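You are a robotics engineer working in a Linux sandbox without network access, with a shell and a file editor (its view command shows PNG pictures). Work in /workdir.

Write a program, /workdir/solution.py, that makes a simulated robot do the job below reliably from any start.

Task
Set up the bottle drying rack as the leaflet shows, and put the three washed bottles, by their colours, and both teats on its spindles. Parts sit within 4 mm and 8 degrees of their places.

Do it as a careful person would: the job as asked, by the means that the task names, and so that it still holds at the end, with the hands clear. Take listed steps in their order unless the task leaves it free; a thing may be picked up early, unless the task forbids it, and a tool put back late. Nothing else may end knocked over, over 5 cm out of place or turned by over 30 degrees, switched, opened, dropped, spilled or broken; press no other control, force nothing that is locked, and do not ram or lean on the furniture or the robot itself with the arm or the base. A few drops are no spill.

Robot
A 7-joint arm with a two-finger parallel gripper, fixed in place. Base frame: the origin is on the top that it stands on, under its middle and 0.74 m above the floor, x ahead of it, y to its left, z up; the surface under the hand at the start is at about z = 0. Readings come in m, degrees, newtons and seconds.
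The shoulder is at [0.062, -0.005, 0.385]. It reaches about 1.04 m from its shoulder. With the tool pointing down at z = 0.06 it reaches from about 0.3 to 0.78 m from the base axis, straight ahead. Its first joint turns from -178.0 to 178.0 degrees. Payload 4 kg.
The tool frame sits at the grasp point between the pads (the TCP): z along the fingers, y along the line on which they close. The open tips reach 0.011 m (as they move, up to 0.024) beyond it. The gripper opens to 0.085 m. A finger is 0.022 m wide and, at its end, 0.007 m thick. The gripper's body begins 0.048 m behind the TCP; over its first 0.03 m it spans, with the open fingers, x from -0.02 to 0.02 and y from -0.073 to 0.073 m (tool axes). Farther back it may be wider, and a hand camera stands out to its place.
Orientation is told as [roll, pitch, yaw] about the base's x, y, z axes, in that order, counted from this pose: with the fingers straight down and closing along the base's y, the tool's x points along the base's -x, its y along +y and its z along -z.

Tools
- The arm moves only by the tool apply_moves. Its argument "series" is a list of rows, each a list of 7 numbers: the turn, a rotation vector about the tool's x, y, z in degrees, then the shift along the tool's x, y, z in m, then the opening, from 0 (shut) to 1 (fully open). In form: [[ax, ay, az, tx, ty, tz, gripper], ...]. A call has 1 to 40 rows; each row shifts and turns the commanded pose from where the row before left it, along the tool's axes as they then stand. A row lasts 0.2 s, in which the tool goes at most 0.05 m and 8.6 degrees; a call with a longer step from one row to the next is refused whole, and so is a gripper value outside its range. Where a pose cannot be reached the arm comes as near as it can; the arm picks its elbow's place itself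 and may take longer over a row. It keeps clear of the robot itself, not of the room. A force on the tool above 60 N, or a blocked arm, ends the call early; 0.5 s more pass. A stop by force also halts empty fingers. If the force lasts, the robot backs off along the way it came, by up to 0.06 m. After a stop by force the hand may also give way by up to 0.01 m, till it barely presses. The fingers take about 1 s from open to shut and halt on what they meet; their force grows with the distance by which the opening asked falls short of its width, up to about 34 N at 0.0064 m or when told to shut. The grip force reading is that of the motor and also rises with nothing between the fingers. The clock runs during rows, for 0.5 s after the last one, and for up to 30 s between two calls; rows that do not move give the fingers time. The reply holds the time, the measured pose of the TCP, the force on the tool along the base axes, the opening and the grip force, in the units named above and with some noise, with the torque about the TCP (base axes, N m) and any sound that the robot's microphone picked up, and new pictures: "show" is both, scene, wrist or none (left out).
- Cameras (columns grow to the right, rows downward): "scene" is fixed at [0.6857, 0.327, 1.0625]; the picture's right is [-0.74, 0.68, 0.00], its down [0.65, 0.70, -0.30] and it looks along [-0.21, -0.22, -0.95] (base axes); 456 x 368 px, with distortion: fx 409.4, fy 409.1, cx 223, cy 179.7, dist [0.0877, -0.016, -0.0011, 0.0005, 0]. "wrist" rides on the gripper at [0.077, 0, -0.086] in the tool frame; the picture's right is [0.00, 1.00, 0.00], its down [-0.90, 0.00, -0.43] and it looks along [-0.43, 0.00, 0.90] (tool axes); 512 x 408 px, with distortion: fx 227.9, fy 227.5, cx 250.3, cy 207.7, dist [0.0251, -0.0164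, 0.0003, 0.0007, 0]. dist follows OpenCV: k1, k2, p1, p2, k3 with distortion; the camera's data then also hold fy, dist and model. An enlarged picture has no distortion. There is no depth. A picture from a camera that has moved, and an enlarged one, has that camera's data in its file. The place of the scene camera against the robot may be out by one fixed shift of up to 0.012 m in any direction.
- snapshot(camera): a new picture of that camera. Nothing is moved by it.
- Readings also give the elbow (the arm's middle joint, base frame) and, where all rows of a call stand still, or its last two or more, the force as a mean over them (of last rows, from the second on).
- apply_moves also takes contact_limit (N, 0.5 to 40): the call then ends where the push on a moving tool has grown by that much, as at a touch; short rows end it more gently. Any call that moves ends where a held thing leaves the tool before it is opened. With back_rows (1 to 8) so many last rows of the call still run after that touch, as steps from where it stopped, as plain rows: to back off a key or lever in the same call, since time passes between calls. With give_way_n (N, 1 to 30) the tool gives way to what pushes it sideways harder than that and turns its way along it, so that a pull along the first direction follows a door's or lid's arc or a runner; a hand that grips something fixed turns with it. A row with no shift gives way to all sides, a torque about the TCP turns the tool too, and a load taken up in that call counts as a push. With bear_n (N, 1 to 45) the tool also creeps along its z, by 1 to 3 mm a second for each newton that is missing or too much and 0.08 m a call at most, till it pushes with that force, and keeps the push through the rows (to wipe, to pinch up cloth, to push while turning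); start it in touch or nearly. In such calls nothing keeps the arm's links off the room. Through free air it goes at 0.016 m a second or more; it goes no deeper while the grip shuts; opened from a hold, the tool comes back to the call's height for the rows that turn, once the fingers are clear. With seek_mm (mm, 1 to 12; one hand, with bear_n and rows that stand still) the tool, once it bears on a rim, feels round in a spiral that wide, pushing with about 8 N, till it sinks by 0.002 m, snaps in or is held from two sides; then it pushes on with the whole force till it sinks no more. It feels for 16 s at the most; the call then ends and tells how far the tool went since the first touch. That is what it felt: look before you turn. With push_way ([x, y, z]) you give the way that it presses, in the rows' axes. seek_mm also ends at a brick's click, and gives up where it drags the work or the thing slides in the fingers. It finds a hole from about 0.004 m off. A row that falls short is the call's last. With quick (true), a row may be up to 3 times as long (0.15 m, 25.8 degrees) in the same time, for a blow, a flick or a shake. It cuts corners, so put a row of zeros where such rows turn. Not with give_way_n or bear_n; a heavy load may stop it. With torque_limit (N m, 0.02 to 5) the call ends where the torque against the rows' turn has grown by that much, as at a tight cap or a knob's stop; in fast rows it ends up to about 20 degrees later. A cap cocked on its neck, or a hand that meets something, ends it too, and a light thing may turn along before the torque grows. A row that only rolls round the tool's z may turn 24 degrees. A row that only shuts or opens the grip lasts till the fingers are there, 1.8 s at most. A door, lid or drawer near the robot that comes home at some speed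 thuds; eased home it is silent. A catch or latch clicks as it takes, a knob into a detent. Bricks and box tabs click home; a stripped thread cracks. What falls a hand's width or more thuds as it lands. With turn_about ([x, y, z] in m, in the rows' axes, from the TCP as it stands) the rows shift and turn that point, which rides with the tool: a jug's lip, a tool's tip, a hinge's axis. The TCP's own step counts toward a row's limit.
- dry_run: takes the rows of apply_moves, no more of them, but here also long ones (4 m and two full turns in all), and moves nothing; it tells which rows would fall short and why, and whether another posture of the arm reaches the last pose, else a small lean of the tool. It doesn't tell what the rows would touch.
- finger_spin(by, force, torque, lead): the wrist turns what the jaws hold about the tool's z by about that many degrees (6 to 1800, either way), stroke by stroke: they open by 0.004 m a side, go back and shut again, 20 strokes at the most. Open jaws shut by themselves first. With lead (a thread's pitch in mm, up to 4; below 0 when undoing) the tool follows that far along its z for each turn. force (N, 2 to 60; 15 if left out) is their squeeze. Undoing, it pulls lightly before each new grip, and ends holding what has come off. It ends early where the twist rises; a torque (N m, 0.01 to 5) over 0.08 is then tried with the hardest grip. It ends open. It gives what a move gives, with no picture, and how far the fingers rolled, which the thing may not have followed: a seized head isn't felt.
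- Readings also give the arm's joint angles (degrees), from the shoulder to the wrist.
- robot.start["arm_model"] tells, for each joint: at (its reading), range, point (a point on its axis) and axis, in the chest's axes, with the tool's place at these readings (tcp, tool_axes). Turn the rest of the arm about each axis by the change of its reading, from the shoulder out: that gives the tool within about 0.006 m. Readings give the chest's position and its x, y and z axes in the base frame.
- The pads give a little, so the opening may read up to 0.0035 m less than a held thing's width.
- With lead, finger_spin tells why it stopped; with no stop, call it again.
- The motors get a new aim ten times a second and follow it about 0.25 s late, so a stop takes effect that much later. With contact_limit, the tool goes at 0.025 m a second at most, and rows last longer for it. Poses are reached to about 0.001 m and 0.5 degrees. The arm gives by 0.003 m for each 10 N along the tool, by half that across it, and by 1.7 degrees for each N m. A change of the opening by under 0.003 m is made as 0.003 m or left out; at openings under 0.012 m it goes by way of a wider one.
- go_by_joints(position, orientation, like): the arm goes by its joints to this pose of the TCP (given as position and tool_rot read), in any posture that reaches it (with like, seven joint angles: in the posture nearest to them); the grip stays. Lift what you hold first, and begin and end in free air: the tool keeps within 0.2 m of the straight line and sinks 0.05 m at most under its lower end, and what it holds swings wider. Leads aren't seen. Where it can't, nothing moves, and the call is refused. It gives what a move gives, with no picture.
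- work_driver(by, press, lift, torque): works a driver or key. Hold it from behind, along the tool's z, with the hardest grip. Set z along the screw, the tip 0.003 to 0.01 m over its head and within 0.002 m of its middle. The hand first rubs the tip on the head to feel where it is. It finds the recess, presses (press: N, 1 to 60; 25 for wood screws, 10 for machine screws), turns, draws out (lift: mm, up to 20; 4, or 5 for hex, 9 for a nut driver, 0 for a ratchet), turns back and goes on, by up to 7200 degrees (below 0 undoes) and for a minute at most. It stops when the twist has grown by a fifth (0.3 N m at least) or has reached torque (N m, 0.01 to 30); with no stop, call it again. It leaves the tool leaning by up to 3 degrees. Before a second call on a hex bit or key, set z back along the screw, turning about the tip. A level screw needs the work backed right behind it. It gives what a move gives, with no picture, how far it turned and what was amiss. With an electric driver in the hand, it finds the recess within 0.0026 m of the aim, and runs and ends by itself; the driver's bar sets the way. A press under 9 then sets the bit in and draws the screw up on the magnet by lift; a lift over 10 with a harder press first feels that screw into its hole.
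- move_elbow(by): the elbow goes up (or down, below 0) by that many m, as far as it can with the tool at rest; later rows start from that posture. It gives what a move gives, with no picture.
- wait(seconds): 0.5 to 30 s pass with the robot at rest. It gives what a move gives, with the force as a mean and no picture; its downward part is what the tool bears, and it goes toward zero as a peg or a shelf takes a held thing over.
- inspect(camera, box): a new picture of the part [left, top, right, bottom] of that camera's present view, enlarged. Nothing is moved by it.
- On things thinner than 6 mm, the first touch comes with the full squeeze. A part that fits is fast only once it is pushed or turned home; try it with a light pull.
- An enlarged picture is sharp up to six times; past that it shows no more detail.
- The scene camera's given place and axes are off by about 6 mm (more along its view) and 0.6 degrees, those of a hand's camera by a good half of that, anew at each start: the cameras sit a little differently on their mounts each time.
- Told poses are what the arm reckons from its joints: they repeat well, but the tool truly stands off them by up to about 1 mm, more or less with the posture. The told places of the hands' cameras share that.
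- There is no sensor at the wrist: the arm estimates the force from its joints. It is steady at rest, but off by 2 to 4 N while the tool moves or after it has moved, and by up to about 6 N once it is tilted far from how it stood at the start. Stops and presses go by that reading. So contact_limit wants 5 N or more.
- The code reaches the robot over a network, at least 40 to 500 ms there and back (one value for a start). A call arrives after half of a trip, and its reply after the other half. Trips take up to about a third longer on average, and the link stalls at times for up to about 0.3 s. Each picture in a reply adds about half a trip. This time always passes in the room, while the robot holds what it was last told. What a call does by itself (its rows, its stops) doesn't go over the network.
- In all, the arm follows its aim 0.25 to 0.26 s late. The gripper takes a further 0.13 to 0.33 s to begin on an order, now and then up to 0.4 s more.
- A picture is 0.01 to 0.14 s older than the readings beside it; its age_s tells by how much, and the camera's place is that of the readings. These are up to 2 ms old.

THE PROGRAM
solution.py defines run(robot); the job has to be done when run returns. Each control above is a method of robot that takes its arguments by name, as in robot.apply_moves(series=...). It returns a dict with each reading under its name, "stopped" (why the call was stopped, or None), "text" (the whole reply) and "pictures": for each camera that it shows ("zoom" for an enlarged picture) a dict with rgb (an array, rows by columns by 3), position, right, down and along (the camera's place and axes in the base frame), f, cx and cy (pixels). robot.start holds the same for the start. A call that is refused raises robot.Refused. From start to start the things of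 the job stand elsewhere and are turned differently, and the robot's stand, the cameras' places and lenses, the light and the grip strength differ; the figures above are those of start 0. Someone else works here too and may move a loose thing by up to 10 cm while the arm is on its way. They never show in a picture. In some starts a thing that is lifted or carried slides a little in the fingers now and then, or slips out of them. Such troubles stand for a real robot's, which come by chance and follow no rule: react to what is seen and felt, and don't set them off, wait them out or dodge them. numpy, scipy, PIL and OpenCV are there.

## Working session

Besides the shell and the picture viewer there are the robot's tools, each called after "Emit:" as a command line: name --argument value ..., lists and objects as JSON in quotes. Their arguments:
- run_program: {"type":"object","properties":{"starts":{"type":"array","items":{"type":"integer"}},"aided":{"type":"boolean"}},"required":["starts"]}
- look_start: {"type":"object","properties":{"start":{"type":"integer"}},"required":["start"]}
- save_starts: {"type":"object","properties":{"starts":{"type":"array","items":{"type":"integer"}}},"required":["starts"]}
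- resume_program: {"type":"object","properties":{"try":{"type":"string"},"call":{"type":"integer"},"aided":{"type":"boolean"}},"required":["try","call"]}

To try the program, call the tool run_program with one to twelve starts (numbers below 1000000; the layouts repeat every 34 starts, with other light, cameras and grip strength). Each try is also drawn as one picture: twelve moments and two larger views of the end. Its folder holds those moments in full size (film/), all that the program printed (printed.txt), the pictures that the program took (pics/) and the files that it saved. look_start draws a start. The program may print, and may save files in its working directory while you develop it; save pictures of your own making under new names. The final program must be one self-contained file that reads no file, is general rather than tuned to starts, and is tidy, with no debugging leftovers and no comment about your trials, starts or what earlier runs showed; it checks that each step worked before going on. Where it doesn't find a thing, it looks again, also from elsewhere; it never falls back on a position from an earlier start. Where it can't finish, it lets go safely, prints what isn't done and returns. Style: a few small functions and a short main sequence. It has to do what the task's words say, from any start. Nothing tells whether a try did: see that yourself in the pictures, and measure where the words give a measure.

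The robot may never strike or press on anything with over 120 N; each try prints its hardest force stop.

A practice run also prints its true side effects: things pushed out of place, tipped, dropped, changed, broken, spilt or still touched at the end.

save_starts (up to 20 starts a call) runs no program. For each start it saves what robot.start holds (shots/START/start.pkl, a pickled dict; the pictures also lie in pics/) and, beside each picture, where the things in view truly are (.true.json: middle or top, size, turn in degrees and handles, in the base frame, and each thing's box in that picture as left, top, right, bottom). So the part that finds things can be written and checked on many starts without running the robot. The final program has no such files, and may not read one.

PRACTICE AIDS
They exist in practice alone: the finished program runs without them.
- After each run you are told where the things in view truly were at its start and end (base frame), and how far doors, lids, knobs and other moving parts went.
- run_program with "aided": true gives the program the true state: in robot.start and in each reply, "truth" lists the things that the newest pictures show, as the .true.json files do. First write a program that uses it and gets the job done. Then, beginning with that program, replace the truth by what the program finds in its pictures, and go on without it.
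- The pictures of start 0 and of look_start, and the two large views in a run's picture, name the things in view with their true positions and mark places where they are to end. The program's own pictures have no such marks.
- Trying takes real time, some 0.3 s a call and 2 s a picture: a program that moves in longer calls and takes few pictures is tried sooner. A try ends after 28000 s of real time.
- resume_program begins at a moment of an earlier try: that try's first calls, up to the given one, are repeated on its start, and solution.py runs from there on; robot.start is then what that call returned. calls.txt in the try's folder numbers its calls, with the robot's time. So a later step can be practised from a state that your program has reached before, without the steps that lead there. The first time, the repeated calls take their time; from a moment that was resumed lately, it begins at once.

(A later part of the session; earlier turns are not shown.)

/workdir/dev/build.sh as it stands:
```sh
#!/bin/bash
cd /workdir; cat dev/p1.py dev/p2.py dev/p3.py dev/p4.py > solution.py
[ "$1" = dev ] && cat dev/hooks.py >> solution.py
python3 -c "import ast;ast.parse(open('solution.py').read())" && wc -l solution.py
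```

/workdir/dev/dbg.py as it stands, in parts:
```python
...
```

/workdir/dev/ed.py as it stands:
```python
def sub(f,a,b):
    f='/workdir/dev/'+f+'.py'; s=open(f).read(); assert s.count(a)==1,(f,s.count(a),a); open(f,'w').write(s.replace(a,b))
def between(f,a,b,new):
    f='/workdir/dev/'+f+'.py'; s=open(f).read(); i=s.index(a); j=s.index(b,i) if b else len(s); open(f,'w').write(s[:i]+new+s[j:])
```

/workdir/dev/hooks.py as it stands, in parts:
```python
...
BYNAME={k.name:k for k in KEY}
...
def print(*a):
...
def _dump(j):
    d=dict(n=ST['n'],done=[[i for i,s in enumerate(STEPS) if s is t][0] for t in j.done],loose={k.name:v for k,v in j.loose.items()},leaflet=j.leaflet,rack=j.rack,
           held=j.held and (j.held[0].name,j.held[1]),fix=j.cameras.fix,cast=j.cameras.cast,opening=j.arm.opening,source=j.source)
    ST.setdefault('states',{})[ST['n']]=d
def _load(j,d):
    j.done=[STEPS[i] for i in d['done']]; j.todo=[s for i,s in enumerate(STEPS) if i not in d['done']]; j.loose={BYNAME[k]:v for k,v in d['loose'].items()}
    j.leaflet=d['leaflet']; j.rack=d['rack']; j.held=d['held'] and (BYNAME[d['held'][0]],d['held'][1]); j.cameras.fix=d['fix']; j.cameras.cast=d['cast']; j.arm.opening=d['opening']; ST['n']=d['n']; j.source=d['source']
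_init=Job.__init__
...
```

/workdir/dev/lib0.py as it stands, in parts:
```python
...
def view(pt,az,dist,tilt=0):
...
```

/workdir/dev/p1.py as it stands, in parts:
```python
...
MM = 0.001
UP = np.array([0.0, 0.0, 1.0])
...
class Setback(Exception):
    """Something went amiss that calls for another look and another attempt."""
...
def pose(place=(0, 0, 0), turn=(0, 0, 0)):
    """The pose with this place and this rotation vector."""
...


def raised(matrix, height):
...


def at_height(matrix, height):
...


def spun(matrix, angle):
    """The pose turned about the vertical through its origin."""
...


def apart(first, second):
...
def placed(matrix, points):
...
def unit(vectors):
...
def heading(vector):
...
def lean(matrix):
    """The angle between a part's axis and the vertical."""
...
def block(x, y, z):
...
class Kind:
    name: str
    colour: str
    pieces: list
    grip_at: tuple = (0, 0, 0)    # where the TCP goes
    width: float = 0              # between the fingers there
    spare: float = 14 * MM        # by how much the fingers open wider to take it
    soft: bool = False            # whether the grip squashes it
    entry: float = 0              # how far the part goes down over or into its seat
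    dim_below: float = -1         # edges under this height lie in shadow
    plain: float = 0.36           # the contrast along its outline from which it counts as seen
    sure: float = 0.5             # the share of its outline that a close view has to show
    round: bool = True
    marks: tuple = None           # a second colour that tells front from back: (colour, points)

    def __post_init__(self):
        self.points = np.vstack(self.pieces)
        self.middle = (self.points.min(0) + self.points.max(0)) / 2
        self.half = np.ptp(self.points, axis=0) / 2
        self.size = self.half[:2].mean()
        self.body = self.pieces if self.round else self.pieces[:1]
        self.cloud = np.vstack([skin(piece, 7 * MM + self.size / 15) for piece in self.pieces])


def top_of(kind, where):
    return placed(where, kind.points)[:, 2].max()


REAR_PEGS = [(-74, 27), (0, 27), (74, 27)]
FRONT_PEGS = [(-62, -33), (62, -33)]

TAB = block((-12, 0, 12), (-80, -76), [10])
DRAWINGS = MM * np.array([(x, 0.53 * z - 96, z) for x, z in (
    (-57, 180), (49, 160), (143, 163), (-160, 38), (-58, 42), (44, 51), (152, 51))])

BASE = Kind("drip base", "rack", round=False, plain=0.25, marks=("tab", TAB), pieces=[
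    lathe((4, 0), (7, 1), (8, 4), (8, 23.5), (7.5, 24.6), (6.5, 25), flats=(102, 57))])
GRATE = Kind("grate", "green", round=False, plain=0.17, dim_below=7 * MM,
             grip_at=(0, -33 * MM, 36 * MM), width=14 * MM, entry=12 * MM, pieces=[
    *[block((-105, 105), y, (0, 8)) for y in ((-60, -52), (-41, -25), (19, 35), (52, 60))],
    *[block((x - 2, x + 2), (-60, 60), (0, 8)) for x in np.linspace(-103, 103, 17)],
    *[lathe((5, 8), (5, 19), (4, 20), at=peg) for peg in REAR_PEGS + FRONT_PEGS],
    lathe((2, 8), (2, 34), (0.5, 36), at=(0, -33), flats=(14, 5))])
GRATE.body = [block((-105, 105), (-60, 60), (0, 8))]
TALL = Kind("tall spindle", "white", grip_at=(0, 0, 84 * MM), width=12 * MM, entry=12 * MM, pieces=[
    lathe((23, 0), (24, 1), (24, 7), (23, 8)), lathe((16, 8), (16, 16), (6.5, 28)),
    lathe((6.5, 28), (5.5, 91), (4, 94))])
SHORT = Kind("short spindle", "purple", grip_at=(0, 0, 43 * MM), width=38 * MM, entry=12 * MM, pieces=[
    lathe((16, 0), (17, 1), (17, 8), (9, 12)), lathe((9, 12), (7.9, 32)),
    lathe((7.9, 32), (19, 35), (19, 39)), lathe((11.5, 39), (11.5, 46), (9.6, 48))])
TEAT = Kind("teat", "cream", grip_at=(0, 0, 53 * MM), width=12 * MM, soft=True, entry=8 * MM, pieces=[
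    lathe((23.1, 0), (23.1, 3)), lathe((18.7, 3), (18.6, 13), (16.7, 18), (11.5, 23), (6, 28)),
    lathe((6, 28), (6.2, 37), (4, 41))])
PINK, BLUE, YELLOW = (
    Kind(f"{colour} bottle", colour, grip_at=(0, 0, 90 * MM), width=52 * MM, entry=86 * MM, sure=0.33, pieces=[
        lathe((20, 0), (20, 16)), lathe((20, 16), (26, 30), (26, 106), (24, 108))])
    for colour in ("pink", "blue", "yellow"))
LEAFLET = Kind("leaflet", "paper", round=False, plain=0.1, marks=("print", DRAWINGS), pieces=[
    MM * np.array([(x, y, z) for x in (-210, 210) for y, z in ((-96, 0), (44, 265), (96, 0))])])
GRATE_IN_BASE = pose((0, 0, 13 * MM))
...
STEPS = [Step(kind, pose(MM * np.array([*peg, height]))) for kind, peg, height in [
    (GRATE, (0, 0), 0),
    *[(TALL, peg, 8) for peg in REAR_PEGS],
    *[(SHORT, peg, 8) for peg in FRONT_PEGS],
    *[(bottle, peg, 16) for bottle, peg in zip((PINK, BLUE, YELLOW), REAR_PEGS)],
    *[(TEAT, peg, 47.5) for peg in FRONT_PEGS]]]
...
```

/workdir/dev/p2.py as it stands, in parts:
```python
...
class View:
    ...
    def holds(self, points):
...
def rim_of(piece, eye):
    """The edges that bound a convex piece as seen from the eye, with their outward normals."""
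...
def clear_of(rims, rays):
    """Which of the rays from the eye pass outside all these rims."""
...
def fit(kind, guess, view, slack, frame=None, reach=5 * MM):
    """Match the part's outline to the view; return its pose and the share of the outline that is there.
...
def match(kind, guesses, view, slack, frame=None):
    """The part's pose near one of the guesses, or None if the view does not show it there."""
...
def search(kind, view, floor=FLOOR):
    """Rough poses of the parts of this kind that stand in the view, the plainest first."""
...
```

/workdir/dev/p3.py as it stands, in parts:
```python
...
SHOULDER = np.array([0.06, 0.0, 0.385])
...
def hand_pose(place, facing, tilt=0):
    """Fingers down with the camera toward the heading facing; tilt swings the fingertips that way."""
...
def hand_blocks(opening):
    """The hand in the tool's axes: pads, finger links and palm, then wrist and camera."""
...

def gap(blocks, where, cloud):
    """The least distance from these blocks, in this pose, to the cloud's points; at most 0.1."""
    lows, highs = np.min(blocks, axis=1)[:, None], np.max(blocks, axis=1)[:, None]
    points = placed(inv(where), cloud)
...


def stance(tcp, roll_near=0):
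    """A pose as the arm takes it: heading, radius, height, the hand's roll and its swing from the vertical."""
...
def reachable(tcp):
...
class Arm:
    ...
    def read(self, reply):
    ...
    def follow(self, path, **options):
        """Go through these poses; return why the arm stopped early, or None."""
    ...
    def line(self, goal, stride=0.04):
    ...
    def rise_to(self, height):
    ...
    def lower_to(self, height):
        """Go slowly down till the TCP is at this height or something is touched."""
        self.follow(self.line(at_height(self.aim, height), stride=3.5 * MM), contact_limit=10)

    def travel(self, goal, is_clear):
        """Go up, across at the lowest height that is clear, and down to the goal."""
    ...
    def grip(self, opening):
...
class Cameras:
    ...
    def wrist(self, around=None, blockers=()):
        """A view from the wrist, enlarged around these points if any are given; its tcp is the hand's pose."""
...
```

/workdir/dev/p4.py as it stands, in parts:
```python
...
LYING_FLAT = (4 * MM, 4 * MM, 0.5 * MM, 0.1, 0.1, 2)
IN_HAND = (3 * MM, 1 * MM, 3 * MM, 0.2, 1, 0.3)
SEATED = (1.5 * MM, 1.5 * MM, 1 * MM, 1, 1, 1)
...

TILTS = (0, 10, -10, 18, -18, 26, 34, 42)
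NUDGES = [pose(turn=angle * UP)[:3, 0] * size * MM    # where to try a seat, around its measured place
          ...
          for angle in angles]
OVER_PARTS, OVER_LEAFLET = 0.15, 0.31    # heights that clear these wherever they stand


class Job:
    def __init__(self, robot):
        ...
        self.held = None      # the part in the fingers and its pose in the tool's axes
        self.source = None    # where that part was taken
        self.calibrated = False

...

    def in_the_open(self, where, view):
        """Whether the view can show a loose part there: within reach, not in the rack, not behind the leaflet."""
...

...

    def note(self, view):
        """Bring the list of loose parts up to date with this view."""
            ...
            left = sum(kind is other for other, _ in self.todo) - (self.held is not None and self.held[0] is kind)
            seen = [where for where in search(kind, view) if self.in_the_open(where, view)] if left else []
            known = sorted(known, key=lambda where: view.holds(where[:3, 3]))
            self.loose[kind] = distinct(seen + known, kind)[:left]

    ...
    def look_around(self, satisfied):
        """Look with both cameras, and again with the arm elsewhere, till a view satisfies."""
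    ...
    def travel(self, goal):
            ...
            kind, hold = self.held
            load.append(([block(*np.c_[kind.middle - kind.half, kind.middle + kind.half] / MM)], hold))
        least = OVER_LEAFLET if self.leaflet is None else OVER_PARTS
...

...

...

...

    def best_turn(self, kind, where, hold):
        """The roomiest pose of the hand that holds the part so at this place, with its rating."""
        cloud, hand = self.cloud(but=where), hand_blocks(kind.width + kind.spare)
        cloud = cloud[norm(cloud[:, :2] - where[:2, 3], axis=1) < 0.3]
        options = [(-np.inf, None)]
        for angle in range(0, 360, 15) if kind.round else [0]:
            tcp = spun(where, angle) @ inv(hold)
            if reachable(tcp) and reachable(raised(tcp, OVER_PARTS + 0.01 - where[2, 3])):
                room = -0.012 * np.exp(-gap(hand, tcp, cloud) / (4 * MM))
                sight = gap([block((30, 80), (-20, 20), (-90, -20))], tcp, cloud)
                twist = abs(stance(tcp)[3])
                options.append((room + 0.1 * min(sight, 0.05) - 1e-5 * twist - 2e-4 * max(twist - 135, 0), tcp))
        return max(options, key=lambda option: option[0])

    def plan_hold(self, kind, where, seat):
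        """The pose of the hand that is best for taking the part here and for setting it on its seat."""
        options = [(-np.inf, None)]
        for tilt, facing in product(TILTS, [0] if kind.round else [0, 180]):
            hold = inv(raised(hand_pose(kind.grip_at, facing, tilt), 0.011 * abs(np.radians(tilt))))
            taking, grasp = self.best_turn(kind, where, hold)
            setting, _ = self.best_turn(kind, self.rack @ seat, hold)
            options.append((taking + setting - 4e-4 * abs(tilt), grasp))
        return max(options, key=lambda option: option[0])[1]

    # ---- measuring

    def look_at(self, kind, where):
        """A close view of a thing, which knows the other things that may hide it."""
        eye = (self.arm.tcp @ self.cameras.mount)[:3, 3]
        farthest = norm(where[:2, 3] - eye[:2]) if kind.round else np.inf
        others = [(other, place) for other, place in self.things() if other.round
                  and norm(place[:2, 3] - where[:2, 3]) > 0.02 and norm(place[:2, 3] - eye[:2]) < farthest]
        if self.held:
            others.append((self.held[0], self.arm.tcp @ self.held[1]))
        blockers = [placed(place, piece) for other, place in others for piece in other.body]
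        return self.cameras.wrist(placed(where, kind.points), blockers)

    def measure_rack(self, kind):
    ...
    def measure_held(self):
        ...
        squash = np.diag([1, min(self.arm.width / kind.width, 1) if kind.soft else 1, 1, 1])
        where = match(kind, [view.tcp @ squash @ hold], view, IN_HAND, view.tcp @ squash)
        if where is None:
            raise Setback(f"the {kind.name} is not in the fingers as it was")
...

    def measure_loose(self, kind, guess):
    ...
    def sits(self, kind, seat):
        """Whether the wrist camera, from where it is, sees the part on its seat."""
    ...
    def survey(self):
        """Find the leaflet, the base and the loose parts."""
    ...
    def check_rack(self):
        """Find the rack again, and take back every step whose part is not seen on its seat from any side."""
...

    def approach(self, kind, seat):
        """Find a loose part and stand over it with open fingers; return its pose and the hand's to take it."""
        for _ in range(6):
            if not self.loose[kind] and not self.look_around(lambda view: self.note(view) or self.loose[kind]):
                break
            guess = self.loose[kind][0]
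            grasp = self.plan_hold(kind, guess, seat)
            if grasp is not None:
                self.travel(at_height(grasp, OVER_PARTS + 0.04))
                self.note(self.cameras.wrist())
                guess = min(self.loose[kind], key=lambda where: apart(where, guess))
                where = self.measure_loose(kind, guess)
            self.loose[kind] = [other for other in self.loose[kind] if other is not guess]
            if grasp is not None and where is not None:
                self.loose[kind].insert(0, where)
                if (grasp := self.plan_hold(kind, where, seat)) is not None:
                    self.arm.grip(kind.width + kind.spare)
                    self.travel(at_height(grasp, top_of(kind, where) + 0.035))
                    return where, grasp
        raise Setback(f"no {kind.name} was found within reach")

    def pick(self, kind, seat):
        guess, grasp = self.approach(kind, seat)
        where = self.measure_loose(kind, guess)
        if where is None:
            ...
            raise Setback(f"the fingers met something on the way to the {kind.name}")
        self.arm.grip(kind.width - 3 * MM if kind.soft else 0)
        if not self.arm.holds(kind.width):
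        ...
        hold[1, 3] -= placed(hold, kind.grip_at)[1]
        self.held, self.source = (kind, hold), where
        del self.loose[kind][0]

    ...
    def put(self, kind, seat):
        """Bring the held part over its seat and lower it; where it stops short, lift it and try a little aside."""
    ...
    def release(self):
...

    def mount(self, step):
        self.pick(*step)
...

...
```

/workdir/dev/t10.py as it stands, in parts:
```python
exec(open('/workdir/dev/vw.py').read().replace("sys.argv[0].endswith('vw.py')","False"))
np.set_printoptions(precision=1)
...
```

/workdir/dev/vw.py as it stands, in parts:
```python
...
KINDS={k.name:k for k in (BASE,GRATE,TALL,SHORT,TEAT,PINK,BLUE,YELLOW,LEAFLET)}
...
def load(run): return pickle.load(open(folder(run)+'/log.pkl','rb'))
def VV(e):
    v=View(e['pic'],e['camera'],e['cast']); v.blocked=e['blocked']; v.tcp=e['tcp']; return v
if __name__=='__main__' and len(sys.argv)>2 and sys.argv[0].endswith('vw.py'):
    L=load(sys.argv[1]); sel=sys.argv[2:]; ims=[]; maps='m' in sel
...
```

```bash
cd /workdir; sed -n 1,88p runs/023_start1/dev.txt | cut -c1-150 | grep -v "measure_loose"
```

```text
  [4] calibrate     drip base     sup 1.00 moved [0.4 0.  2. ] err [-3.7  0.2  1.4] lean 0.4/0 yaw -0.4
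  [7] calibrate     drip base     sup 1.00 moved [0.4 0.9 1.7] err [-1.5 -5.4  1.2] lean 0.2/0 yaw -0.4
  [10] calibrate     drip base     sup 1.00 moved [-0.5 -1.3  1.2] err [ 4.1 -3.2  0.8] lean 0.4/0 yaw -0.4
  [13] calibrate     drip base     sup 0.99 moved [-0.5  0.1  1.8] err [1.9 2.5 1.3] lean 0.2/0 yaw -0.4
calib [-1.48, 2.81, 3.14, 0.05, -0.13, -0.11, 0.45, 0.42, -0.6] std 0.21
== grate t=21.8 call 13
  [17] grip 28.1 0.0
  [21] lower left 0.2 F [-1.0, -0.4, 0.3] stop False stance [-78.8 317.1  39.8 -11.1  -0.    0.1] j7 -41.6
  [22] grip 14.0 33.3
  [24] measure_rack  drip base     sup 0.91 moved [-0.  -0.2  0. ] err [ 0.2 -1.7 -0.5] lean 0.0/0 yaw -0.4
  [25] measure_held  grate         sup 1.00 moved [ 1.  -0.6 -0.1] err [ 0.8 -1.1 -1.1] lean 0.2/0 yaw 0.1
  [26] settle 1 miss(tool) [ 0.3 -0.2  0.1]
  [27] lower left 2.2 F [0.0, 1.3, 5.4] stop False stance [ -39.4  456.4   48.7 -132.9    0.1    0. ] j7 -132.9
  [28] grip 28.1 0.0
  [30] measure_rack  drip base     sup 1.00 moved [-0.1  0.1  0.3] err [ 0.1 -1.6 -0.2] lean 0.0/0 yaw -0.4
  [31] sits          grate         sup 0.89 moved [ 0.6 -1.  -0.1] err [ 0.5 -1.6 -0.1] lean 0.6/0 yaw -0.5
== tall spindle t=57.1 call 31
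  [39] lower left -0.6 F [-1.0, -0.5, 1.4] stop False stance [-35.4 674.1  86.9 -54.5  -0.1   0. ] j7 -60.5
  [40] grip 12.0 32.6
  [42] measure_rack  grate         sup 0.92 moved [ 0.8 -1.5  0.3] err [ 0.5 -2.1  0.3] lean 0.0/0 yaw -0.4
  [44] measure_rack  grate         sup 0.92 moved [-0.1  0.4 -0.4] err [ 0.4 -1.8 -0.4] lean 0.1/0 yaw -0.4
  [45] measure_held  tall spindle  sup 0.89 moved [-0.2  0.9  0.9] err [ 0.5 -1.7  0. ] lean 0.6/0
  [49] settle 4 miss(tool) [ 0.1 -0.6  0.6]
  [50] lower left 3.4 F [-1.1, 0.3, 1.0] stop True stance [-41.7 364.2 104.1   4.4  -0.   -0.7] j7 -27.1
  [51] grip 26.4 0.1
  [53] measure_rack  grate         sup 0.95 moved [-0.6 -0.7 -0.1] err [ 0.7 -1.5 -0.1] lean 0.1/0 yaw -0.3
  [54] sits          tall spindle  sup 0.85 moved [-0.3 -0.3  0.2] err [ 0.9 -1.9  0.2] lean 0.5/0
== tall spindle t=95.1 call 54
  [58] grip 26.4 0.1
  [62] lower left -0.1 F [-0.4, 0.6, 0.0] stop False stance [-23.4 597.8  87.5  82.3   0.2  -0.1] j7 53.2
  [63] grip 12.0 33.4
  [65] measure_rack  grate         sup 0.92 moved [0.3 0.1 0.1] err [ 1.  -1.4  0.1] lean 0.1/0 yaw -0.3
  [67] measure_rack  grate         sup 0.91 moved [ 0.   0.4 -0.3] err [ 1.1 -1.1 -0.3] lean 0.1/0 yaw -0.3
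  [68] measure_held  tall spindle  sup 0.94 moved [0.7 0.4 0.8] err [ 0.8 -1.1  0.1] lean 0.8/0
  [70] settle 2 miss(tool) [ 0.   0.  -0.3]
  [71] lower left 3.4 F [-1.7, 2.3, 8.0] stop False stance [-33.9 414.8 104.3  -3.6  -0.1  -0.5] j7 -32.2
  [72] grip 26.4 0.0
  [74] measure_rack  grate         sup 0.90 moved [-0.4 -0.3 -0.2] err [ 0.7 -1.3 -0.2] lean 0.1/0 yaw -0.3
  [75] sits          tall spindle  sup 0.81 moved [-0.4 -0.2  0. ] err [ 0.7 -1.4 -0. ] lean 0.5/0
== tall spindle t=130.8 call 75
  [79] grip 26.4 0.0
  [83] lower left 0.0 F [0.5, 0.2, 1.3] stop False stance [-28.3 660.2  87.8 -91.4  -0.    0.1] j7 -93.5
  [84] grip 11.6 33.2
  [86] measure_rack  grate         sup 0.98 moved [ 0.1  0.  -0. ] err [ 0.8 -1.3 -0. ] lean 0.1/0 yaw -0.3
  [88] measure_rack  grate         sup 0.97 moved [-0.2 -0.  -0.4] err [ 0.7 -1.3 -0.4] lean 0.1/0 yaw -0.3
  [89] measure_held  tall spindle  sup 0.86 moved [-0.3  0.7  0.4] err [ 1.  -1.2 -0.1] lean 0.4/0
  [92] settle 3 miss(tool) [ 0.3  0.1 -0.4]
  [93] lower left 3.3 F [-3.0, 1.8, 5.9] stop False stance [-28.  473.9 105.2   6.2   0.1  -0.6] j7 -18.2
  [94] grip 26.4 0.0
  [96] measure_rack  grate         sup 0.98 moved [ 0.2 -0.6 -0.2] err [ 0.9 -1.9 -0.2] lean 0.1/0 yaw -0.6
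  [97] sits          tall spindle  sup 0.93 moved [-0.4 -0.   0.2] err [ 0.7 -1.7  0.1] lean 0.4/0
== short spindle t=168.3 call 97
  [101] grip 52.4 0.0
  [105] lower left 0.5 F [0.0, -1.1, 0.7] stop False stance [-67.2 371.7  47.5  -7.5  -0.3   0.1] j7 -24.3
  [106] grip 36.9 33.0
  [108] measure_rack  grate         sup 0.94 moved [-0.1  0.2 -0.5] err [ 0.7 -1.7 -0.5] lean 0.1/0 yaw -0.6
  [110] measure_rack  grate         sup 0.95 moved [-0.2  0.2 -0.6] err [ 0.6 -1.5 -0.6] lean 0.2/0 yaw -0.5
  [111] measure_held  short spindle sup 0.96 moved [0.5 1.1 0.5] err [-0.1 -0.8 -0.3] lean 0.4/0
  [115] settle 4 miss(tool) [ 0.4 -0.7  0.2]
  [116] lower left 12.9 F [-2.1, -0.7, -0.9] stop True stance [-45.9 418.7  74.1 -37.   -0.4   0. ] j7 -49.6
  [118] measure_rack  grate         sup 0.95 moved [-0.3 -0.3 -0.7] err [ 0.3 -1.8 -0.7] lean 0.3/0 yaw -0.3
  [119] measure_held  short spindle sup 0.95 moved [-0.   0.2 -0.1] err [ 0.2 -1.5 -0.4] lean 0.6/1
  [122] settle 3 miss(tool) [ 0.4 -0.2 -0.4]
  [123] lower left 3.0 F [-1.0, 3.0, 7.9] stop False stance [-46.  418.2  64.4 -36.3  -0.6   0.3] j7 -48.6
  [124] grip 52.4 0.0
  [126] measure_rack  grate         sup 0.94 moved [-0.2 -0.1 -0.7] err [ 0.2 -0.9 -0.7] lean 0.3/0 yaw -0.3
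  [127] sits          short spindle sup 0.90 moved [-0.3 -0.3 -0.2] err [-0.2 -1.2  0.1] lean 0.1/0
== short spindle t=212.2 call 127
  [131] grip 52.4 0.0
  [135] lower left 0.2 F [0.2, -1.5, 1.2] stop False stance [-70.1 423.5  47.2  -4.5  -0.2  -0.2] j7 -18.5
  [136] grip 36.9 32.4
  [138] measure_rack  grate         sup 0.98 moved [-0.1 -0.2 -0.9] err [ 0.  -1.1 -0.9] lean 0.3/0 yaw -0.3
  [140] measure_rack  grate         sup 0.96 moved [ 0.1  0.4 -0.9] err [ 0.1 -0.7 -0.9] lean 0.2/0 yaw -0.3
  [141] measure_held  short spindle sup 0.97 moved [-0.2  1.3  0.3] err [-0.1 -1.  -0.7] lean 0.6/1
  [145] settle 4 miss(tool) [-0.3  0.1  0.7]
  [146] lower left 13.3 F [-0.2, -0.6, -0.5] stop True stance [-34.5 503.5  74.2 -17.5  -0.6  -0.3] j7 -33.8
```

```bash
cd /workdir; cat > dev/t12.py <<'EOF'
exec(open('/workdir/dev/vw.py').read().replace("sys.argv[0].endswith('vw.py')","False"))
KEY={BASE:'drip base',GRATE:'rack grate',TALL:'tall',SHORT:'short',TEAT:'teat',PINK:'pink',BLUE:'blue',YELLOW:'yellow'}
def terr(e,k,W):
    T=[t for t in e['truth'] if KEY[k] in t['name']]; c=placed(W,k.middle); t=min(T,key=lambda t:norm(c-t['centre']))
    return (c-t['centre'])@e['tcp'][:3,:3]*1e3,t['tilt']
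for run,ns in (('23.1',(111,119,141,149,156,164,172,177,184,190,196)),('23.24',None)):
  L=load(run)
  for e in L:
    if e['who']=='measure_held' and (ns is None and 'pink' in e['kind'] or ns and e['n'] in ns):
        k=KINDS[e['kind']]; v=VV(e); out=f"{e['n']} true tilt {terr(e,k,e['W'])[1]}"
        for sl in (1,3,8):
            S=(3e-3,1e-3,3e-3,.2,sl,.3); best=[]
            for a in (0,-8,8,-16,16):
                g=v.tcp@pose(turn=(0,a,0))@inv(v.tcp)@e['guess']
                W,s=fit(k,g,v,S,v.tcp); W,s=fit(k,W,v,S,v.tcp,reach=.002); best.append((s,a,W))
            for s,a,W in (best[0],max(best,key=lambda b:b[0])):
                out+=f" | {s:.2f} {a:3d} {np.degrees(np.arcsin(W[:3,2]@(unit(v.tcp[:3,0]*(1,1,0))))):5.1f} {terr(e,k,W)[0].round(1)[[0,2]]}"
            out+='\n                '
        print(out.rstrip())
EOF
python3 dev/t12.py
```

```text
111 true tilt 0 | 0.96   0  -0.3 [0.7 0.3] | 0.96   0  -0.3 [0.7 0.3]
                 | 0.95   0  -0.3 [0.7 0.3] | 0.96   8  -0.4 [0.7 0.3]
                 | 0.96   0  -0.3 [0.7 0.3] | 0.96   0  -0.3 [0.7 0.3]
119 true tilt 1 | 0.95   0   0.1 [1.5 0.4] | 0.97  -8   5.9 [ 4.3 -2.1]
                 | 0.96   0   0.1 [1.5 0.4] | 0.96   0   0.1 [1.5 0.4]
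                 | 0.95   0   0.1 [1.5 0.4] | 0.95   0   0.1 [1.5 0.4]
141 true tilt 1 | 0.97   0  -0.4 [0.7 0.7] | 0.97   0  -0.4 [0.7 0.7]
                 | 0.97   0  -0.4 [0.7 0.7] | 0.97   0  -0.4 [0.7 0.7]
                 | 0.97   0  -0.4 [0.7 0.7] | 0.97   0  -0.4 [0.7 0.7]
149 true tilt 1 | 0.98   0   0.5 [0.6 0.6] | 0.98   0   0.5 [0.6 0.6]
                 | 0.98   0   0.5 [0.6 0.6] | 0.98   0   0.5 [0.6 0.6]
                 | 0.98   0   0.5 [0.6 0.6] | 0.98   0   0.5 [0.6 0.6]
156 true tilt 2 | 0.99   0   0.1 [0.  1.2] | 0.99   0   0.1 [0.  1.2]
                 | 0.99   0   0.4 [0.2 1.1] | 0.99   8   0.1 [0.  1.2]
                 | 0.99   0   0.4 [0.2 1.1] | 0.99   8   0.2 [0.1 1.2]
164 true tilt 4 | 0.95   0  -0.2 [-0.8  1.5] | 0.97  -8   6.0 [ 2.3 -1.2]
                 | 0.97   0   3.1 [0.8 0.2] | 0.97   0   3.1 [0.8 0.2]
                 | 0.96   0   3.4 [0.9 0.1] | 0.97 -16   3.7 [ 1.1 -0. ]
172 true tilt 5 | 0.94   0  -0.2 [-1.6  2.6] | 0.96  -8   6.2 [ 1.7 -0.1]
                 | 0.94   0  -0.2 [-1.6  2.6] | 0.96 -16   5.2 [1.1 0.4]
                 | 0.95   0   4.1 [0.5 0.9] | 0.95   8  -0.1 [-1.5  2.5]
177 true tilt 5 | 0.94   0  -0.3 [-1.9  1.6] | 0.98  -8   6.3 [ 1.4 -1.2]
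                 | 0.94   0  -0.2 [-1.9  1.6] | 0.98 -16   6.2 [ 1.4 -1.2]
                 | 0.96   0   4.3 [ 0.4 -0.3] | 0.97 -16   4.3 [ 0.4 -0.3]
184 true tilt 7 | 0.89   0  -0.1 [-2.6  3. ] | 0.96  -8   7.1 [ 1.  -0.1]
                 | 0.88   0  -0.1 [-2.7  3.1] | 0.96 -16   8.1 [ 1.6 -0.6]
                 | 0.96   0   6.3 [0.6 0.3] | 0.96   0   6.3 [0.6 0.3]
190 true tilt 10 | 0.87   0   0.3 [-3.7  4.8] | 0.96 -16  13.1 [ 3.6 -1.7]
                 | 0.87   0   0.3 [-3.7  4.8] | 0.97 -16   9.3 [1.2 0.6]
                 | 0.96   0   8.7 [0.8 0.9] | 0.96   0   8.7 [0.8 0.9]
196 true tilt 13 | 0.84   0   0.4 [-6.1  6.1] | 0.97 -16  13.4 [ 1.4 -0.5]
                 | 0.84   0   0.5 [-6.1  6.1] | 0.97  -8  11.3 [-0.1  0.9]
                 | 0.95   0   9.8 [-1.1  1.7] | 0.97 -16  11.6 [0.1 0.7]
170 true tilt 10 | 0.76   0   0.6 [-2.8 -7.3] | 0.97  16 -10.7 [-1.2  0.3]
                 | 0.75   0   2.8 [-4.5 -8. ] | 0.97  16 -10.2 [-0.7 -0.4]
                 | 0.97   0 -10.2 [-0.7 -0.4] | 0.97   0 -10.2 [-0.7 -0.4]
175 true tilt 11 | 0.70   0   0.5 [-1.1 -8.2] | 0.94   8 -10.8 [-0.8  0.4]
                 | 0.72   0   2.5 [-2.7 -8.9] | 0.95   8 -10.9 [-0.9  0.5]
                 | 0.74   0  10.7 [ -8.2 -12.8] | 0.95   8 -10.9 [-0.9  0.5]
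182 true tilt 10 | 1.00   0  -1.0 [-7.8 -2.3] | 1.00   0  -1.0 [-7.8 -2.3]
                 | 1.00   0  -4.0 [-5.2 -1.7] | 1.00   0  -4.0 [-5.2 -1.7]
                 | 0.96   0  -4.7 [-4.6 -1.5] | 0.99  -8  19.2 [-19.  -14.3]
187 true tilt 8 | 0.98   0  -0.3 [-6.4 -1.8] | 0.99  -8   7.9 [-12.4  -5.1]
                 | 0.99   0  -1.3 [-5.6 -1.6] | 0.99 -16  18.1 [-17.3 -12. ]
                 | 0.99   0  -1.5 [-5.3 -1.5] | 0.99 -16  18.8 [-17.5 -12.6]
195 true tilt 5 | 0.98   0   0.5 [-5.7 -1.1] | 0.98  -8   8.2 [-11.4  -4.1]
                 | 0.98   0   0.6 [-5.8 -1.1] | 0.98 -16  16.4 [-15.7  -9.3]
                 | 0.98   0   0.7 [-5.9 -1.1] | 0.98 -16   2.1 [-7.  -1.5]
```

```bash
cd /workdir; cat > dev/t13.py <<'EOF'
exec(open('/workdir/dev/dbg.py').read())
S=pickle.load(open('runs/023_start6/states.pkl','rb')); d=S[14]
print({k:[(w[:3,3].round(3).tolist(),round(heading(w[:3,0]))) for w in v] for k,v in d['loose'].items()}); print(d['rack'][:3,3],heading(d['rack'][:3,0]), d['leaflet'][:3,3])
for n in list(S)[1:4]: print(n,[(w[:3,3].round(3).tolist(),round(heading(w[:3,0]))) for w in S[n]['loose']['grate']])
EOF
python3 dev/t13.py; ls runs/023_start6/pics | head -30
```

```text
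{'grate': [([0.764, 0.36, 0.002], 90)], 'tall spindle': [([0.261, 0.286, 0.002], 0), ([0.263, 0.362, 0.002], 0), ([0.262, 0.438, 0.002], 0)], 'short spindle': [([0.645, 0.394, 0.002], 0), ([0.645, 0.448, 0.002], 0)], 'pink bottle': [([0.184, 0.357, 0.002], 0)], 'blue bottle': [([0.171, 0.287, 0.002], 0)], 'yellow bottle': [([0.076, 0.475, 0.002], 0)], 'teat': [([0.646, 0.336, 0.002], 0), ([0.646, 0.275, 0.002], 0)]}
[0.459  0.3511 0.013 ] 179.96519555844256 [0.3764 0.0207 0.002 ]
19 []
23 []
29 []
000_scene.json
000_scene.png
000_wrist.json
000_wrist.png
001_scene.json
001_scene.png
005_wrist.json
005_wrist.png
006_zoom.json
006_zoom.png
009_wrist.json
009_wrist.png
010_zoom.json
010_zoom.png
013_wrist.json
013_wrist.png
014_zoom.json
014_zoom.png
017_wrist.json
017_wrist.png
018_zoom.json
018_zoom.png
019_scene.json
019_scene.png
020_scene.json
020_scene.png
021_scene.json
021_scene.png
022_scene.json
022_scene.png
```

```bash
cd /workdir; cp -r dev dev_bak3; cat > /tmp/e1.py <<'EOF'
exec(open('/workdir/dev/ed.py').read())
sub('p1','''    grip_at: tuple = (0, 0, 0)    # where the TCP goes
''','''    grip_at: tuple = (0, 0, 0)    # the spot that the pads close on
    stand_off: float = 0          # how far behind that spot the TCP stays
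''')
sub('p1','grip_at=(0, -33 * MM, 36 * MM), width=14 * MM, entry=12 * MM, pieces=[','grip_at=(0, -33 * MM, 24 * MM), stand_off=12 * MM, width=14 * MM, entry=12 * MM, pieces=[')
sub('p1','"white", grip_at=(0, 0, 84 * MM), width=12 * MM, entry=12 * MM, pieces=[','"white",\n            grip_at=(0, 0, 72 * MM), stand_off=12 * MM, width=12 * MM, entry=12 * MM, pieces=[')
sub('p1','"purple", grip_at=(0, 0, 43 * MM), width=38 * MM, entry=12 * MM, pieces=[','"purple",\n             grip_at=(0, 0, 37 * MM), stand_off=6 * MM, width=38 * MM, entry=12 * MM, pieces=[')
sub('p1','"cream", grip_at=(0, 0, 53 * MM), width=12 * MM, soft=True, entry=8 * MM, pieces=[','"cream", soft=True,\n            grip_at=(0, 0, 35 * MM), stand_off=18 * MM, width=12 * MM, entry=8 * MM, pieces=[')
sub('p1','''def top_of(kind, where):
    return placed(where, kind.points)[:, 2].max()
''','''def top_of(kind, where):
    return placed(where, kind.points)[:, 2].max()


def bottom_of(kind, where):
    return placed(where, kind.points)[:, 2].min()


def spins_freely(kind, where):
    """Whether the part looks the same from all sides, being round and upright."""
    return kind.round and lean(where) < 8
''')
sub('p3','''        self.follow(self.line(at_height(self.aim, height), stride=3.5 * MM), contact_limit=10)
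''','''        stride = np.clip((self.aim[2, 3] - height) / 18, 1 * MM, 3.5 * MM)
        self.follow(self.line(at_height(self.aim, height), stride), contact_limit=9)
''')
sub('p3','''def gap(blocks, where, cloud):''','''def hold_for(kind, where, facing, tilt):
    """The part's pose in the tool's axes when the hand takes it so, with its fingertips above the ground."""
    facing += heading(where[:3, 2] if kind.round else where[:3, 0])
    tcp = hand_pose(placed(where, kind.grip_at), facing, tilt) @ pose((0, 0, -kind.stand_off))
    tips = placed(tcp, hand_blocks(kind.width)[0])[:, 2].min()
    corner = 0.011 * abs(np.radians(tilt)) if lean(where) < 45 else 0
    return inv(raised(tcp, max(corner, bottom_of(kind, where) + 2 * MM - tips))) @ where


def gap(blocks, where, cloud):''')
sub('p4','IN_HAND = (3 * MM, 1 * MM, 3 * MM, 0.2, 1, 0.3)','IN_HAND = (3 * MM, 1 * MM, 3 * MM, 0.2, 6, 0.3)')
sub('p4','''        self.source = None    # where that part was taken
''','''        self.spots = []       # where parts have stood, as (kind, pose)
''')
between('p4','    def best_turn(self','    # ---- measuring','''    def best_turn(self, kind, where, hold):
        """The roomiest pose of the hand that holds the part so at this place, with its rating."""
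        cloud, hand = self.cloud(but=where), hand_blocks(kind.width + kind.spare)
        cloud = cloud[norm(cloud[:, :2] - where[:2, 3], axis=1) < 0.3]
        options = [(-np.inf, None)]
        for angle in range(0, 360, 15) if spins_freely(kind, where) else [0]:
            tcp = spun(where, angle) @ inv(hold)
            if reachable(tcp) and reachable(raised(tcp, OVER_PARTS + 0.01 - bottom_of(kind, where))):
                room = min(gap(hand, tcp, cloud), placed(tcp, hand[2:])[..., 2].min() - TRAY_RIM)
                sight = gap([block((30, 80), (-20, 20), (-90, -20))], tcp, cloud)
                twist = abs(stance(tcp)[3])
                options.append((0.1 * min(sight, 0.05) - 0.012 * np.exp(-room / (4 * MM))
                                - 1e-5 * twist - 2e-4 * max(twist - 135, 0), tcp))
        return max(options, key=lambda option: option[0])

    def plan_hold(self, kind, where, seat):
        """The pose of the hand that is best for taking the part here and for setting it on its seat."""
        options = [(-np.inf, None)]
        for tilt, facing in product(TILTS, [0] if spins_freely(kind, where) else [0, 180]):
            hold = hold_for(kind, where, facing, tilt)
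            taking, grasp = self.best_turn(kind, where, hold)
            setting, _ = self.best_turn(kind, self.rack @ seat, hold)
            options.append((taking + setting - 4e-4 * slant(hold), grasp))
        return max(options, key=lambda option: option[0])[1]

    def plan_parking(self):
        """The pose of the hand that sets the held part on a free spot from which it is easy to take again."""
        kind, hold = self.held
        cloud, options = self.cloud(), [(-np.inf, None)]
        for other, spot in self.spots:
            if other.size > kind.size - 3 * MM and gap([box_of(kind)], spot, cloud) > 0:
                setting, goal = self.best_turn(kind, spot, hold)
                taking, _ = self.best_turn(kind, spot, hold_for(kind, spot, 0, 0))
                options.append((setting + max(taking, -0.05), goal))
        return max(options, key=lambda option: option[0])[1]

''')
sub('p4','''            load.append(([block(*np.c_[kind.middle - kind.half, kind.middle + kind.half] / MM)], hold))''','''            load.append(([box_of(kind)], hold))''')
sub('p1','''def top_of(kind, where):''','''def box_of(kind):
    return block(*np.c_[kind.middle - kind.half, kind.middle + kind.half] / MM)


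def top_of(kind, where):''')
sub('p3','''def gap(blocks, where, cloud):''','''def slant(hold):
    """The angle between the fingers and the axis of the part that they hold."""
    return 180 - lean(hold)


def gap(blocks, where, cloud):''')
sub('p4','''TILTS = (0, 10, -10, 18, -18, 26, 34, 42)''','''TILTS = (0, 10, -10, 18, -18, 26, -26, 34, 42, 50)''')
sub('p4','''OVER_PARTS, OVER_LEAFLET = 0.15, 0.31    # heights that clear these wherever they stand
''','''OVER_PARTS, OVER_LEAFLET = 0.15, 0.31    # heights that clear these wherever they stand
TRAY_RIM = 14 * MM
''')
sub('p4','''        where = match(kind, [view.tcp @ squash @ hold], view, IN_HAND, view.tcp @ squash)
''','''        guesses = [view.tcp @ squash @ pose(turn=(0, swing, 0)) @ hold for swing in (0, -8, 8, -16, 16)]
        where = match(kind, guesses, view, IN_HAND, view.tcp @ squash)
''')
between('p4','    def approach(self','    def pick(self','''    def approach(self, kind, seat):
        """Find a loose part and stand over it with open fingers; return its pose and the hand's to take it."""
        for _ in range(6):
            if not self.loose[kind] and not self.look_around(lambda view: self.note(view) or self.loose[kind]):
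                break
            guess = self.loose[kind][0]
            grasp = self.plan_hold(kind, guess, seat)
            if grasp is None and not kind.round:    # from afar, the grate's front and back look alike
                grasp = self.plan_hold(kind, spun(guess, 180), seat)
            if grasp is not None:
                self.travel(at_height(grasp, OVER_PARTS + 0.04))
                self.note(self.cameras.wrist())
                guess = min(self.loose[kind], key=lambda where: apart(where, guess))
                where = self.measure_loose(kind, guess)
            self.loose[kind] = [other for other in self.loose[kind] if other is not guess]
            if grasp is not None and where is not None:
                self.loose[kind].insert(0, where)
                if (grasp := self.plan_hold(kind, where, seat)) is not None:
                    self.arm.grip(kind.width + kind.spare)
                    self.travel(at_height(grasp, top_of(kind, where) + 0.035))
                    return where, grasp
        raise Setback(f"no {kind.name} was found within reach")

''')
sub('p4','self.arm.grip(kind.width - 3 * MM if kind.soft else 0)','self.arm.grip(kind.width - 5 * MM if kind.soft else 0)')
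sub('p4','''        self.held, self.source = (kind, hold), where
''','''        self.held = kind, hold
        if lean(where) < 2 and self.in_the_open(where):
            self.spots.append((kind, where))
''')
between('p4','    def in_the_open(self','    def note(self','''    def in_the_open(self, where):
        """Whether a loose part can stand there: within reach, and neither in the rack nor under the leaflet."""
        def inside(frame, *half):
            return frame is not None and (abs(placed(inv(frame), where[:3, 3])[:2]) < half).all()

        return (0.15 < norm(where[:2, 3] - SHOULDER[:2]) < 1.0
                and not inside(self.leaflet, 0.21, 0.11) and not inside(self.rack, 0.125, 0.08))

    def behind_leaflet(self, where, view):
        return self.leaflet is not None and not clear_of(
            [rim_of(placed(self.leaflet, LEAFLET.points), view.eye)], [where[:3, 3] - view.eye])

''')
sub('p4','''            seen = [where for where in search(kind, view) if self.in_the_open(where, view)] if left else []
''','''            seen = [where for where in (search(kind, view) if left else [])
                    if self.in_the_open(where) and not self.behind_leaflet(where, view)]
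''')
between('p4','    def mount(self',None,'''    def park(self):
        """Stand the held part on a free spot."""
        kind, hold = self.held
        goal = self.plan_parking()
        if goal is None:
            raise Setback(f"there is no place to set the {kind.name} down")
        self.travel(raised(goal, 0.03))
        self.arm.lower_to(goal[2, 3] - 15 * MM)
        self.loose[kind].insert(0, goal @ hold)
        self.release()

    def mount(self, step):
        self.pick(*step)
        if step.kind.round and slant(self.held[1]) > 14:    # it would hide its seat: take it anew, upright
            self.park()
            self.pick(*step)
        self.put(*step)
        self.todo.remove(step)
        self.done.append(step)
        if not self.sits(*step):
            raise Setback(f"the {step.kind.name} may not sit right")

    def recover(self):
        """Get clear with empty fingers; a part that is still held is set down first."""
        if self.held and self.arm.holds(self.held[0].width):
            self.park()
        self.held = None
        self.arm.grip(max(self.arm.opening, self.arm.width + 14 * MM))
        self.arm.rise_to(OVER_PARTS + 0.03)

    def work(self):
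        """Take stock, mount what is still to be mounted, and check the whole."""
        if self.calibrated:
            self.check_rack()
        else:
            self.survey()
        while self.todo:
            self.mount(self.todo[0])
        self.check_rack()


def succeeds(robot, action):
    try:
        action()
    except (Setback, robot.Refused) as setback:
        print(f"Setback: {setback}")
        return False
    return True


def run(robot):
    job = Job(robot)
    for _ in range(6):
        if succeeds(robot, job.work):
            print("The rack is set up, with the bottles and teats on it.")
            return
        if not any(succeeds(robot, job.recover) for _ in range(3)):
            break
    print("Not done:", ", ".join(kind.name for kind, _ in job.todo) or "the final check")
''')
sub('hooks',"opening=j.arm.opening,source=j.source)","opening=j.arm.opening,spots=[(k.name,w) for k,w in j.spots])")
sub('hooks',"j.source=d['source']","j.spots=[(BYNAME[k],w) for k,w in d['spots']]")
EOF
python3 /tmp/e1.py && bash dev/build.sh dev; cat dev/x7.py dev/t11.py | head -30
```

```text
1111 solution.py
def run(robot):
    a=Arm(robot); print(robot.start['text'][:900]); T=a.tcp
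    def show(r): print(r['position'],r['tool_rot'],r['contact_force'],r['stopped'],'|',r['text'][:160].replace('\n',' ; '))
    show(robot.apply_moves(series=[[0,0,0,0,0,0,52/85]]))
    for dz in (0.003,0.02,0.03):
        show(robot.apply_moves(series=np.array([[0,0,0,*(T[:3,:3].T@(0,0,dz/3)),52/85]]*3).tolist()))
exec(open('/workdir/dev/dbg.py').read())
ims=[]
for s in list(range(34))+[40,41,58,77,92,500]:
    st=pickle.load(open(f'shots/{s}/start.pkl','rb')); best=None
    for c in('scene','wrist'):
        T=[t for t in json.load(open(f'shots/{s}/pics/000_{c}.true.json'))['things'] if 'leaflet' in t['name']]
        if T and best is None: best=T[0]
    if best is None: continue
    W=pose((*best['centre'][:2],0),best['yaw']*UP); pic=st['pictures']['scene']; v=View(pic,camera_pose(pic),(0,0))
    x,z=np.meshgrid(np.linspace(-.215,.215,300),np.linspace(.125,-.005,100)); P=placed(W,np.dstack([x,.53*z-.096,z]))
    im=np.clip(v.sample(v.rgb,P)[...,::-1]*1.35,0,255).astype('u1').copy(); cv2.putText(im,str(s),(2,12),0,.45,(0,0,255),1); ims.append(im)
tiles(ims,5)
```

```bash
cd /workdir; nproc; cat > dev/plan.py <<'EOF'
exec(open('/workdir/dev/dbg.py').read())
import glob
from multiprocessing import Pool
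KEY={GRATE:'rack grate',TALL:'tall',SHORT:'short',TEAT:'teat',PINK:'pink',BLUE:'blue',YELLOW:'yellow'}
def layout(s):
    T={}
    for f in sorted(glob.glob(f'shots/{s}/pics/*.true.json')):
        for t in json.load(open(f))['things']: T[(t['name'],tuple(t['centre']))]=t
    T=list(T.values()); j=Job.__new__(Job); j.done=[]; j.todo=list(STEPS); j.held=None; j.spots=[]
    j.loose={k:[pose((*t['centre'][:2],max(t['centre'][2]-k.middle[2],0)),(0 if k.round else t['yaw'])*UP) for t in T if n in t['name']] for k,n in KEY.items()}
    b=[t for t in T if 'drip base' in t['name']][0]; j.rack=pose((*b['centre'][:2],0),b['yaw']*UP)@pose((0,.01,0))@GRATE_IN_BASE
    l=[t for t in T if 'leaflet' in t['name']]; j.leaflet=pose((*l[0]['centre'][:2],0),l[0]['yaw']*UP) if l else None
    return j
def one(s):
    j=layout(s); out=f'{s:2d}'
    for st in STEPS:
        k,seat=st
        if not j.loose[k]: out+=f' [{k.name[:4]} unseen]'; j.done.append(st); continue
        W=j.loose[k][0]; o=''
        for r in range(2):
            g=j.plan_hold(k,W,seat)
            if g is None: o+='NONE'; break
            H=inv(g)@W; hb=hand_blocks(k.width+k.spare); room=gap(hb,g,j.cloud(but=W))*1e3; j.loose[k].pop(0); j.spots.append((k,W)); j.held=k,H
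            if slant(H)>1 or room<5: o+=f'{slant(H):.0f}/{room:.0f}'
            if r==0 and k.round and slant(H)>14:
                p=j.plan_parking()
                if p is None: o+='NOPARK'; break
                W=p@H; j.loose[k].insert(0,W); o+=f'>r{stance(p)[1]:.2f}>'
            else:
                _,p=j.best_turn(k,j.rack@seat,H); room=gap(hb,p,j.cloud())*1e3
                if room<5 and k.round: o+=f'seat{room:.0f}'
                break
        j.done.append(st); j.held=None
        if o: out+=f' [{k.name[:4]} {o}]'
    return out
if __name__=='__main__':
    for o in Pool(4).map(one,range(34)): print(o)
EOF
time python3 dev/plan.py
```

```text
2
 0 [grat 10/22]
 1 [pink 18/12>r0.31>] [blue 10/70] [yell 10/100]
 2 [blue 10/43]
 3 [tall 10/24] [pink 34/21>r0.37>] [blue 10/65] [yell 26/100>r0.68>]
 4 [pink 26/27>r0.58>] [yell 10/100] [teat 10/30]
 5 [pink 26/34>r0.27>] [blue 10/77] [yell 10/100]
 6 [grat 26/32] [shor 10/19]
 7 [pink 26/37>r0.26>] [yell 10/100] [teat 10/14]
 8 [pink 10/17] [blue 10/45] [yell 34/100>r0.67>]
 9 [pink 10/14] [yell 10/100]
10 [tall 10/24] [pink 10/15] [blue 10/62] [yell 18/100>r0.66>]
11 [grat 10/22]
12 [grat 10/22] [tall 10/23]
13 [blue 18/59>r0.39>]
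14 [pink 26/25>r0.67>] [yell 26/100>r0.67>]
15 [pink 18/23>r0.31>] [yell 10/100] [teat 10/18]
16 [pink 10/42] [teat 10/4]
17 [yell 26/100>r0.65>] [teat 10/46]
18 [pink 26/29>r0.27>] [yell 10/100]
19 [pink 26/18>r0.67>] [yell 26/100>r0.67>]
20 [blue 10/52]
21 [grat 10/22] [blue 10/72]
22 [pink 18/15>r0.61>] [blue 18/98>r0.61>] [yell 10/100] [teat 10/16]
23 [pink 26/29>r0.27>] [yell 10/100]
24 [grat 10/22] [pink 34/40>r0.66>] [blue 10/44] [yell 18/100>r0.66>]
25 [pink 10/43] [blue 18/85>r0.67>] [yell 34/100>r0.67>]
26 [tall 10/24] [tall 10/12] [pink 34/17>r0.37>] [blue 10/67] [yell 26/100>r0.64>]
27 [pink 10/44] [yell 10/100]
28 [pink 10/78] [blue 26/77>r0.67>] [yell 34/100>r0.67>]
29 [blue 10/93] [yell 26/100>r0.62>]
30 [blue 18/95>r0.59>] [yell 26/100>r0.67>]
31 [tall 10/27] [blue 18/38>r0.37>]
32 [pink 10/61] [yell 34/100>r0.55>]
33 [grat 10/22] [pink 34/29>r0.66>] [blue 10/62] [yell 18/100>r0.66>]
real	1m51.331s
user	3m39.604s
sys	0m0.131s
```

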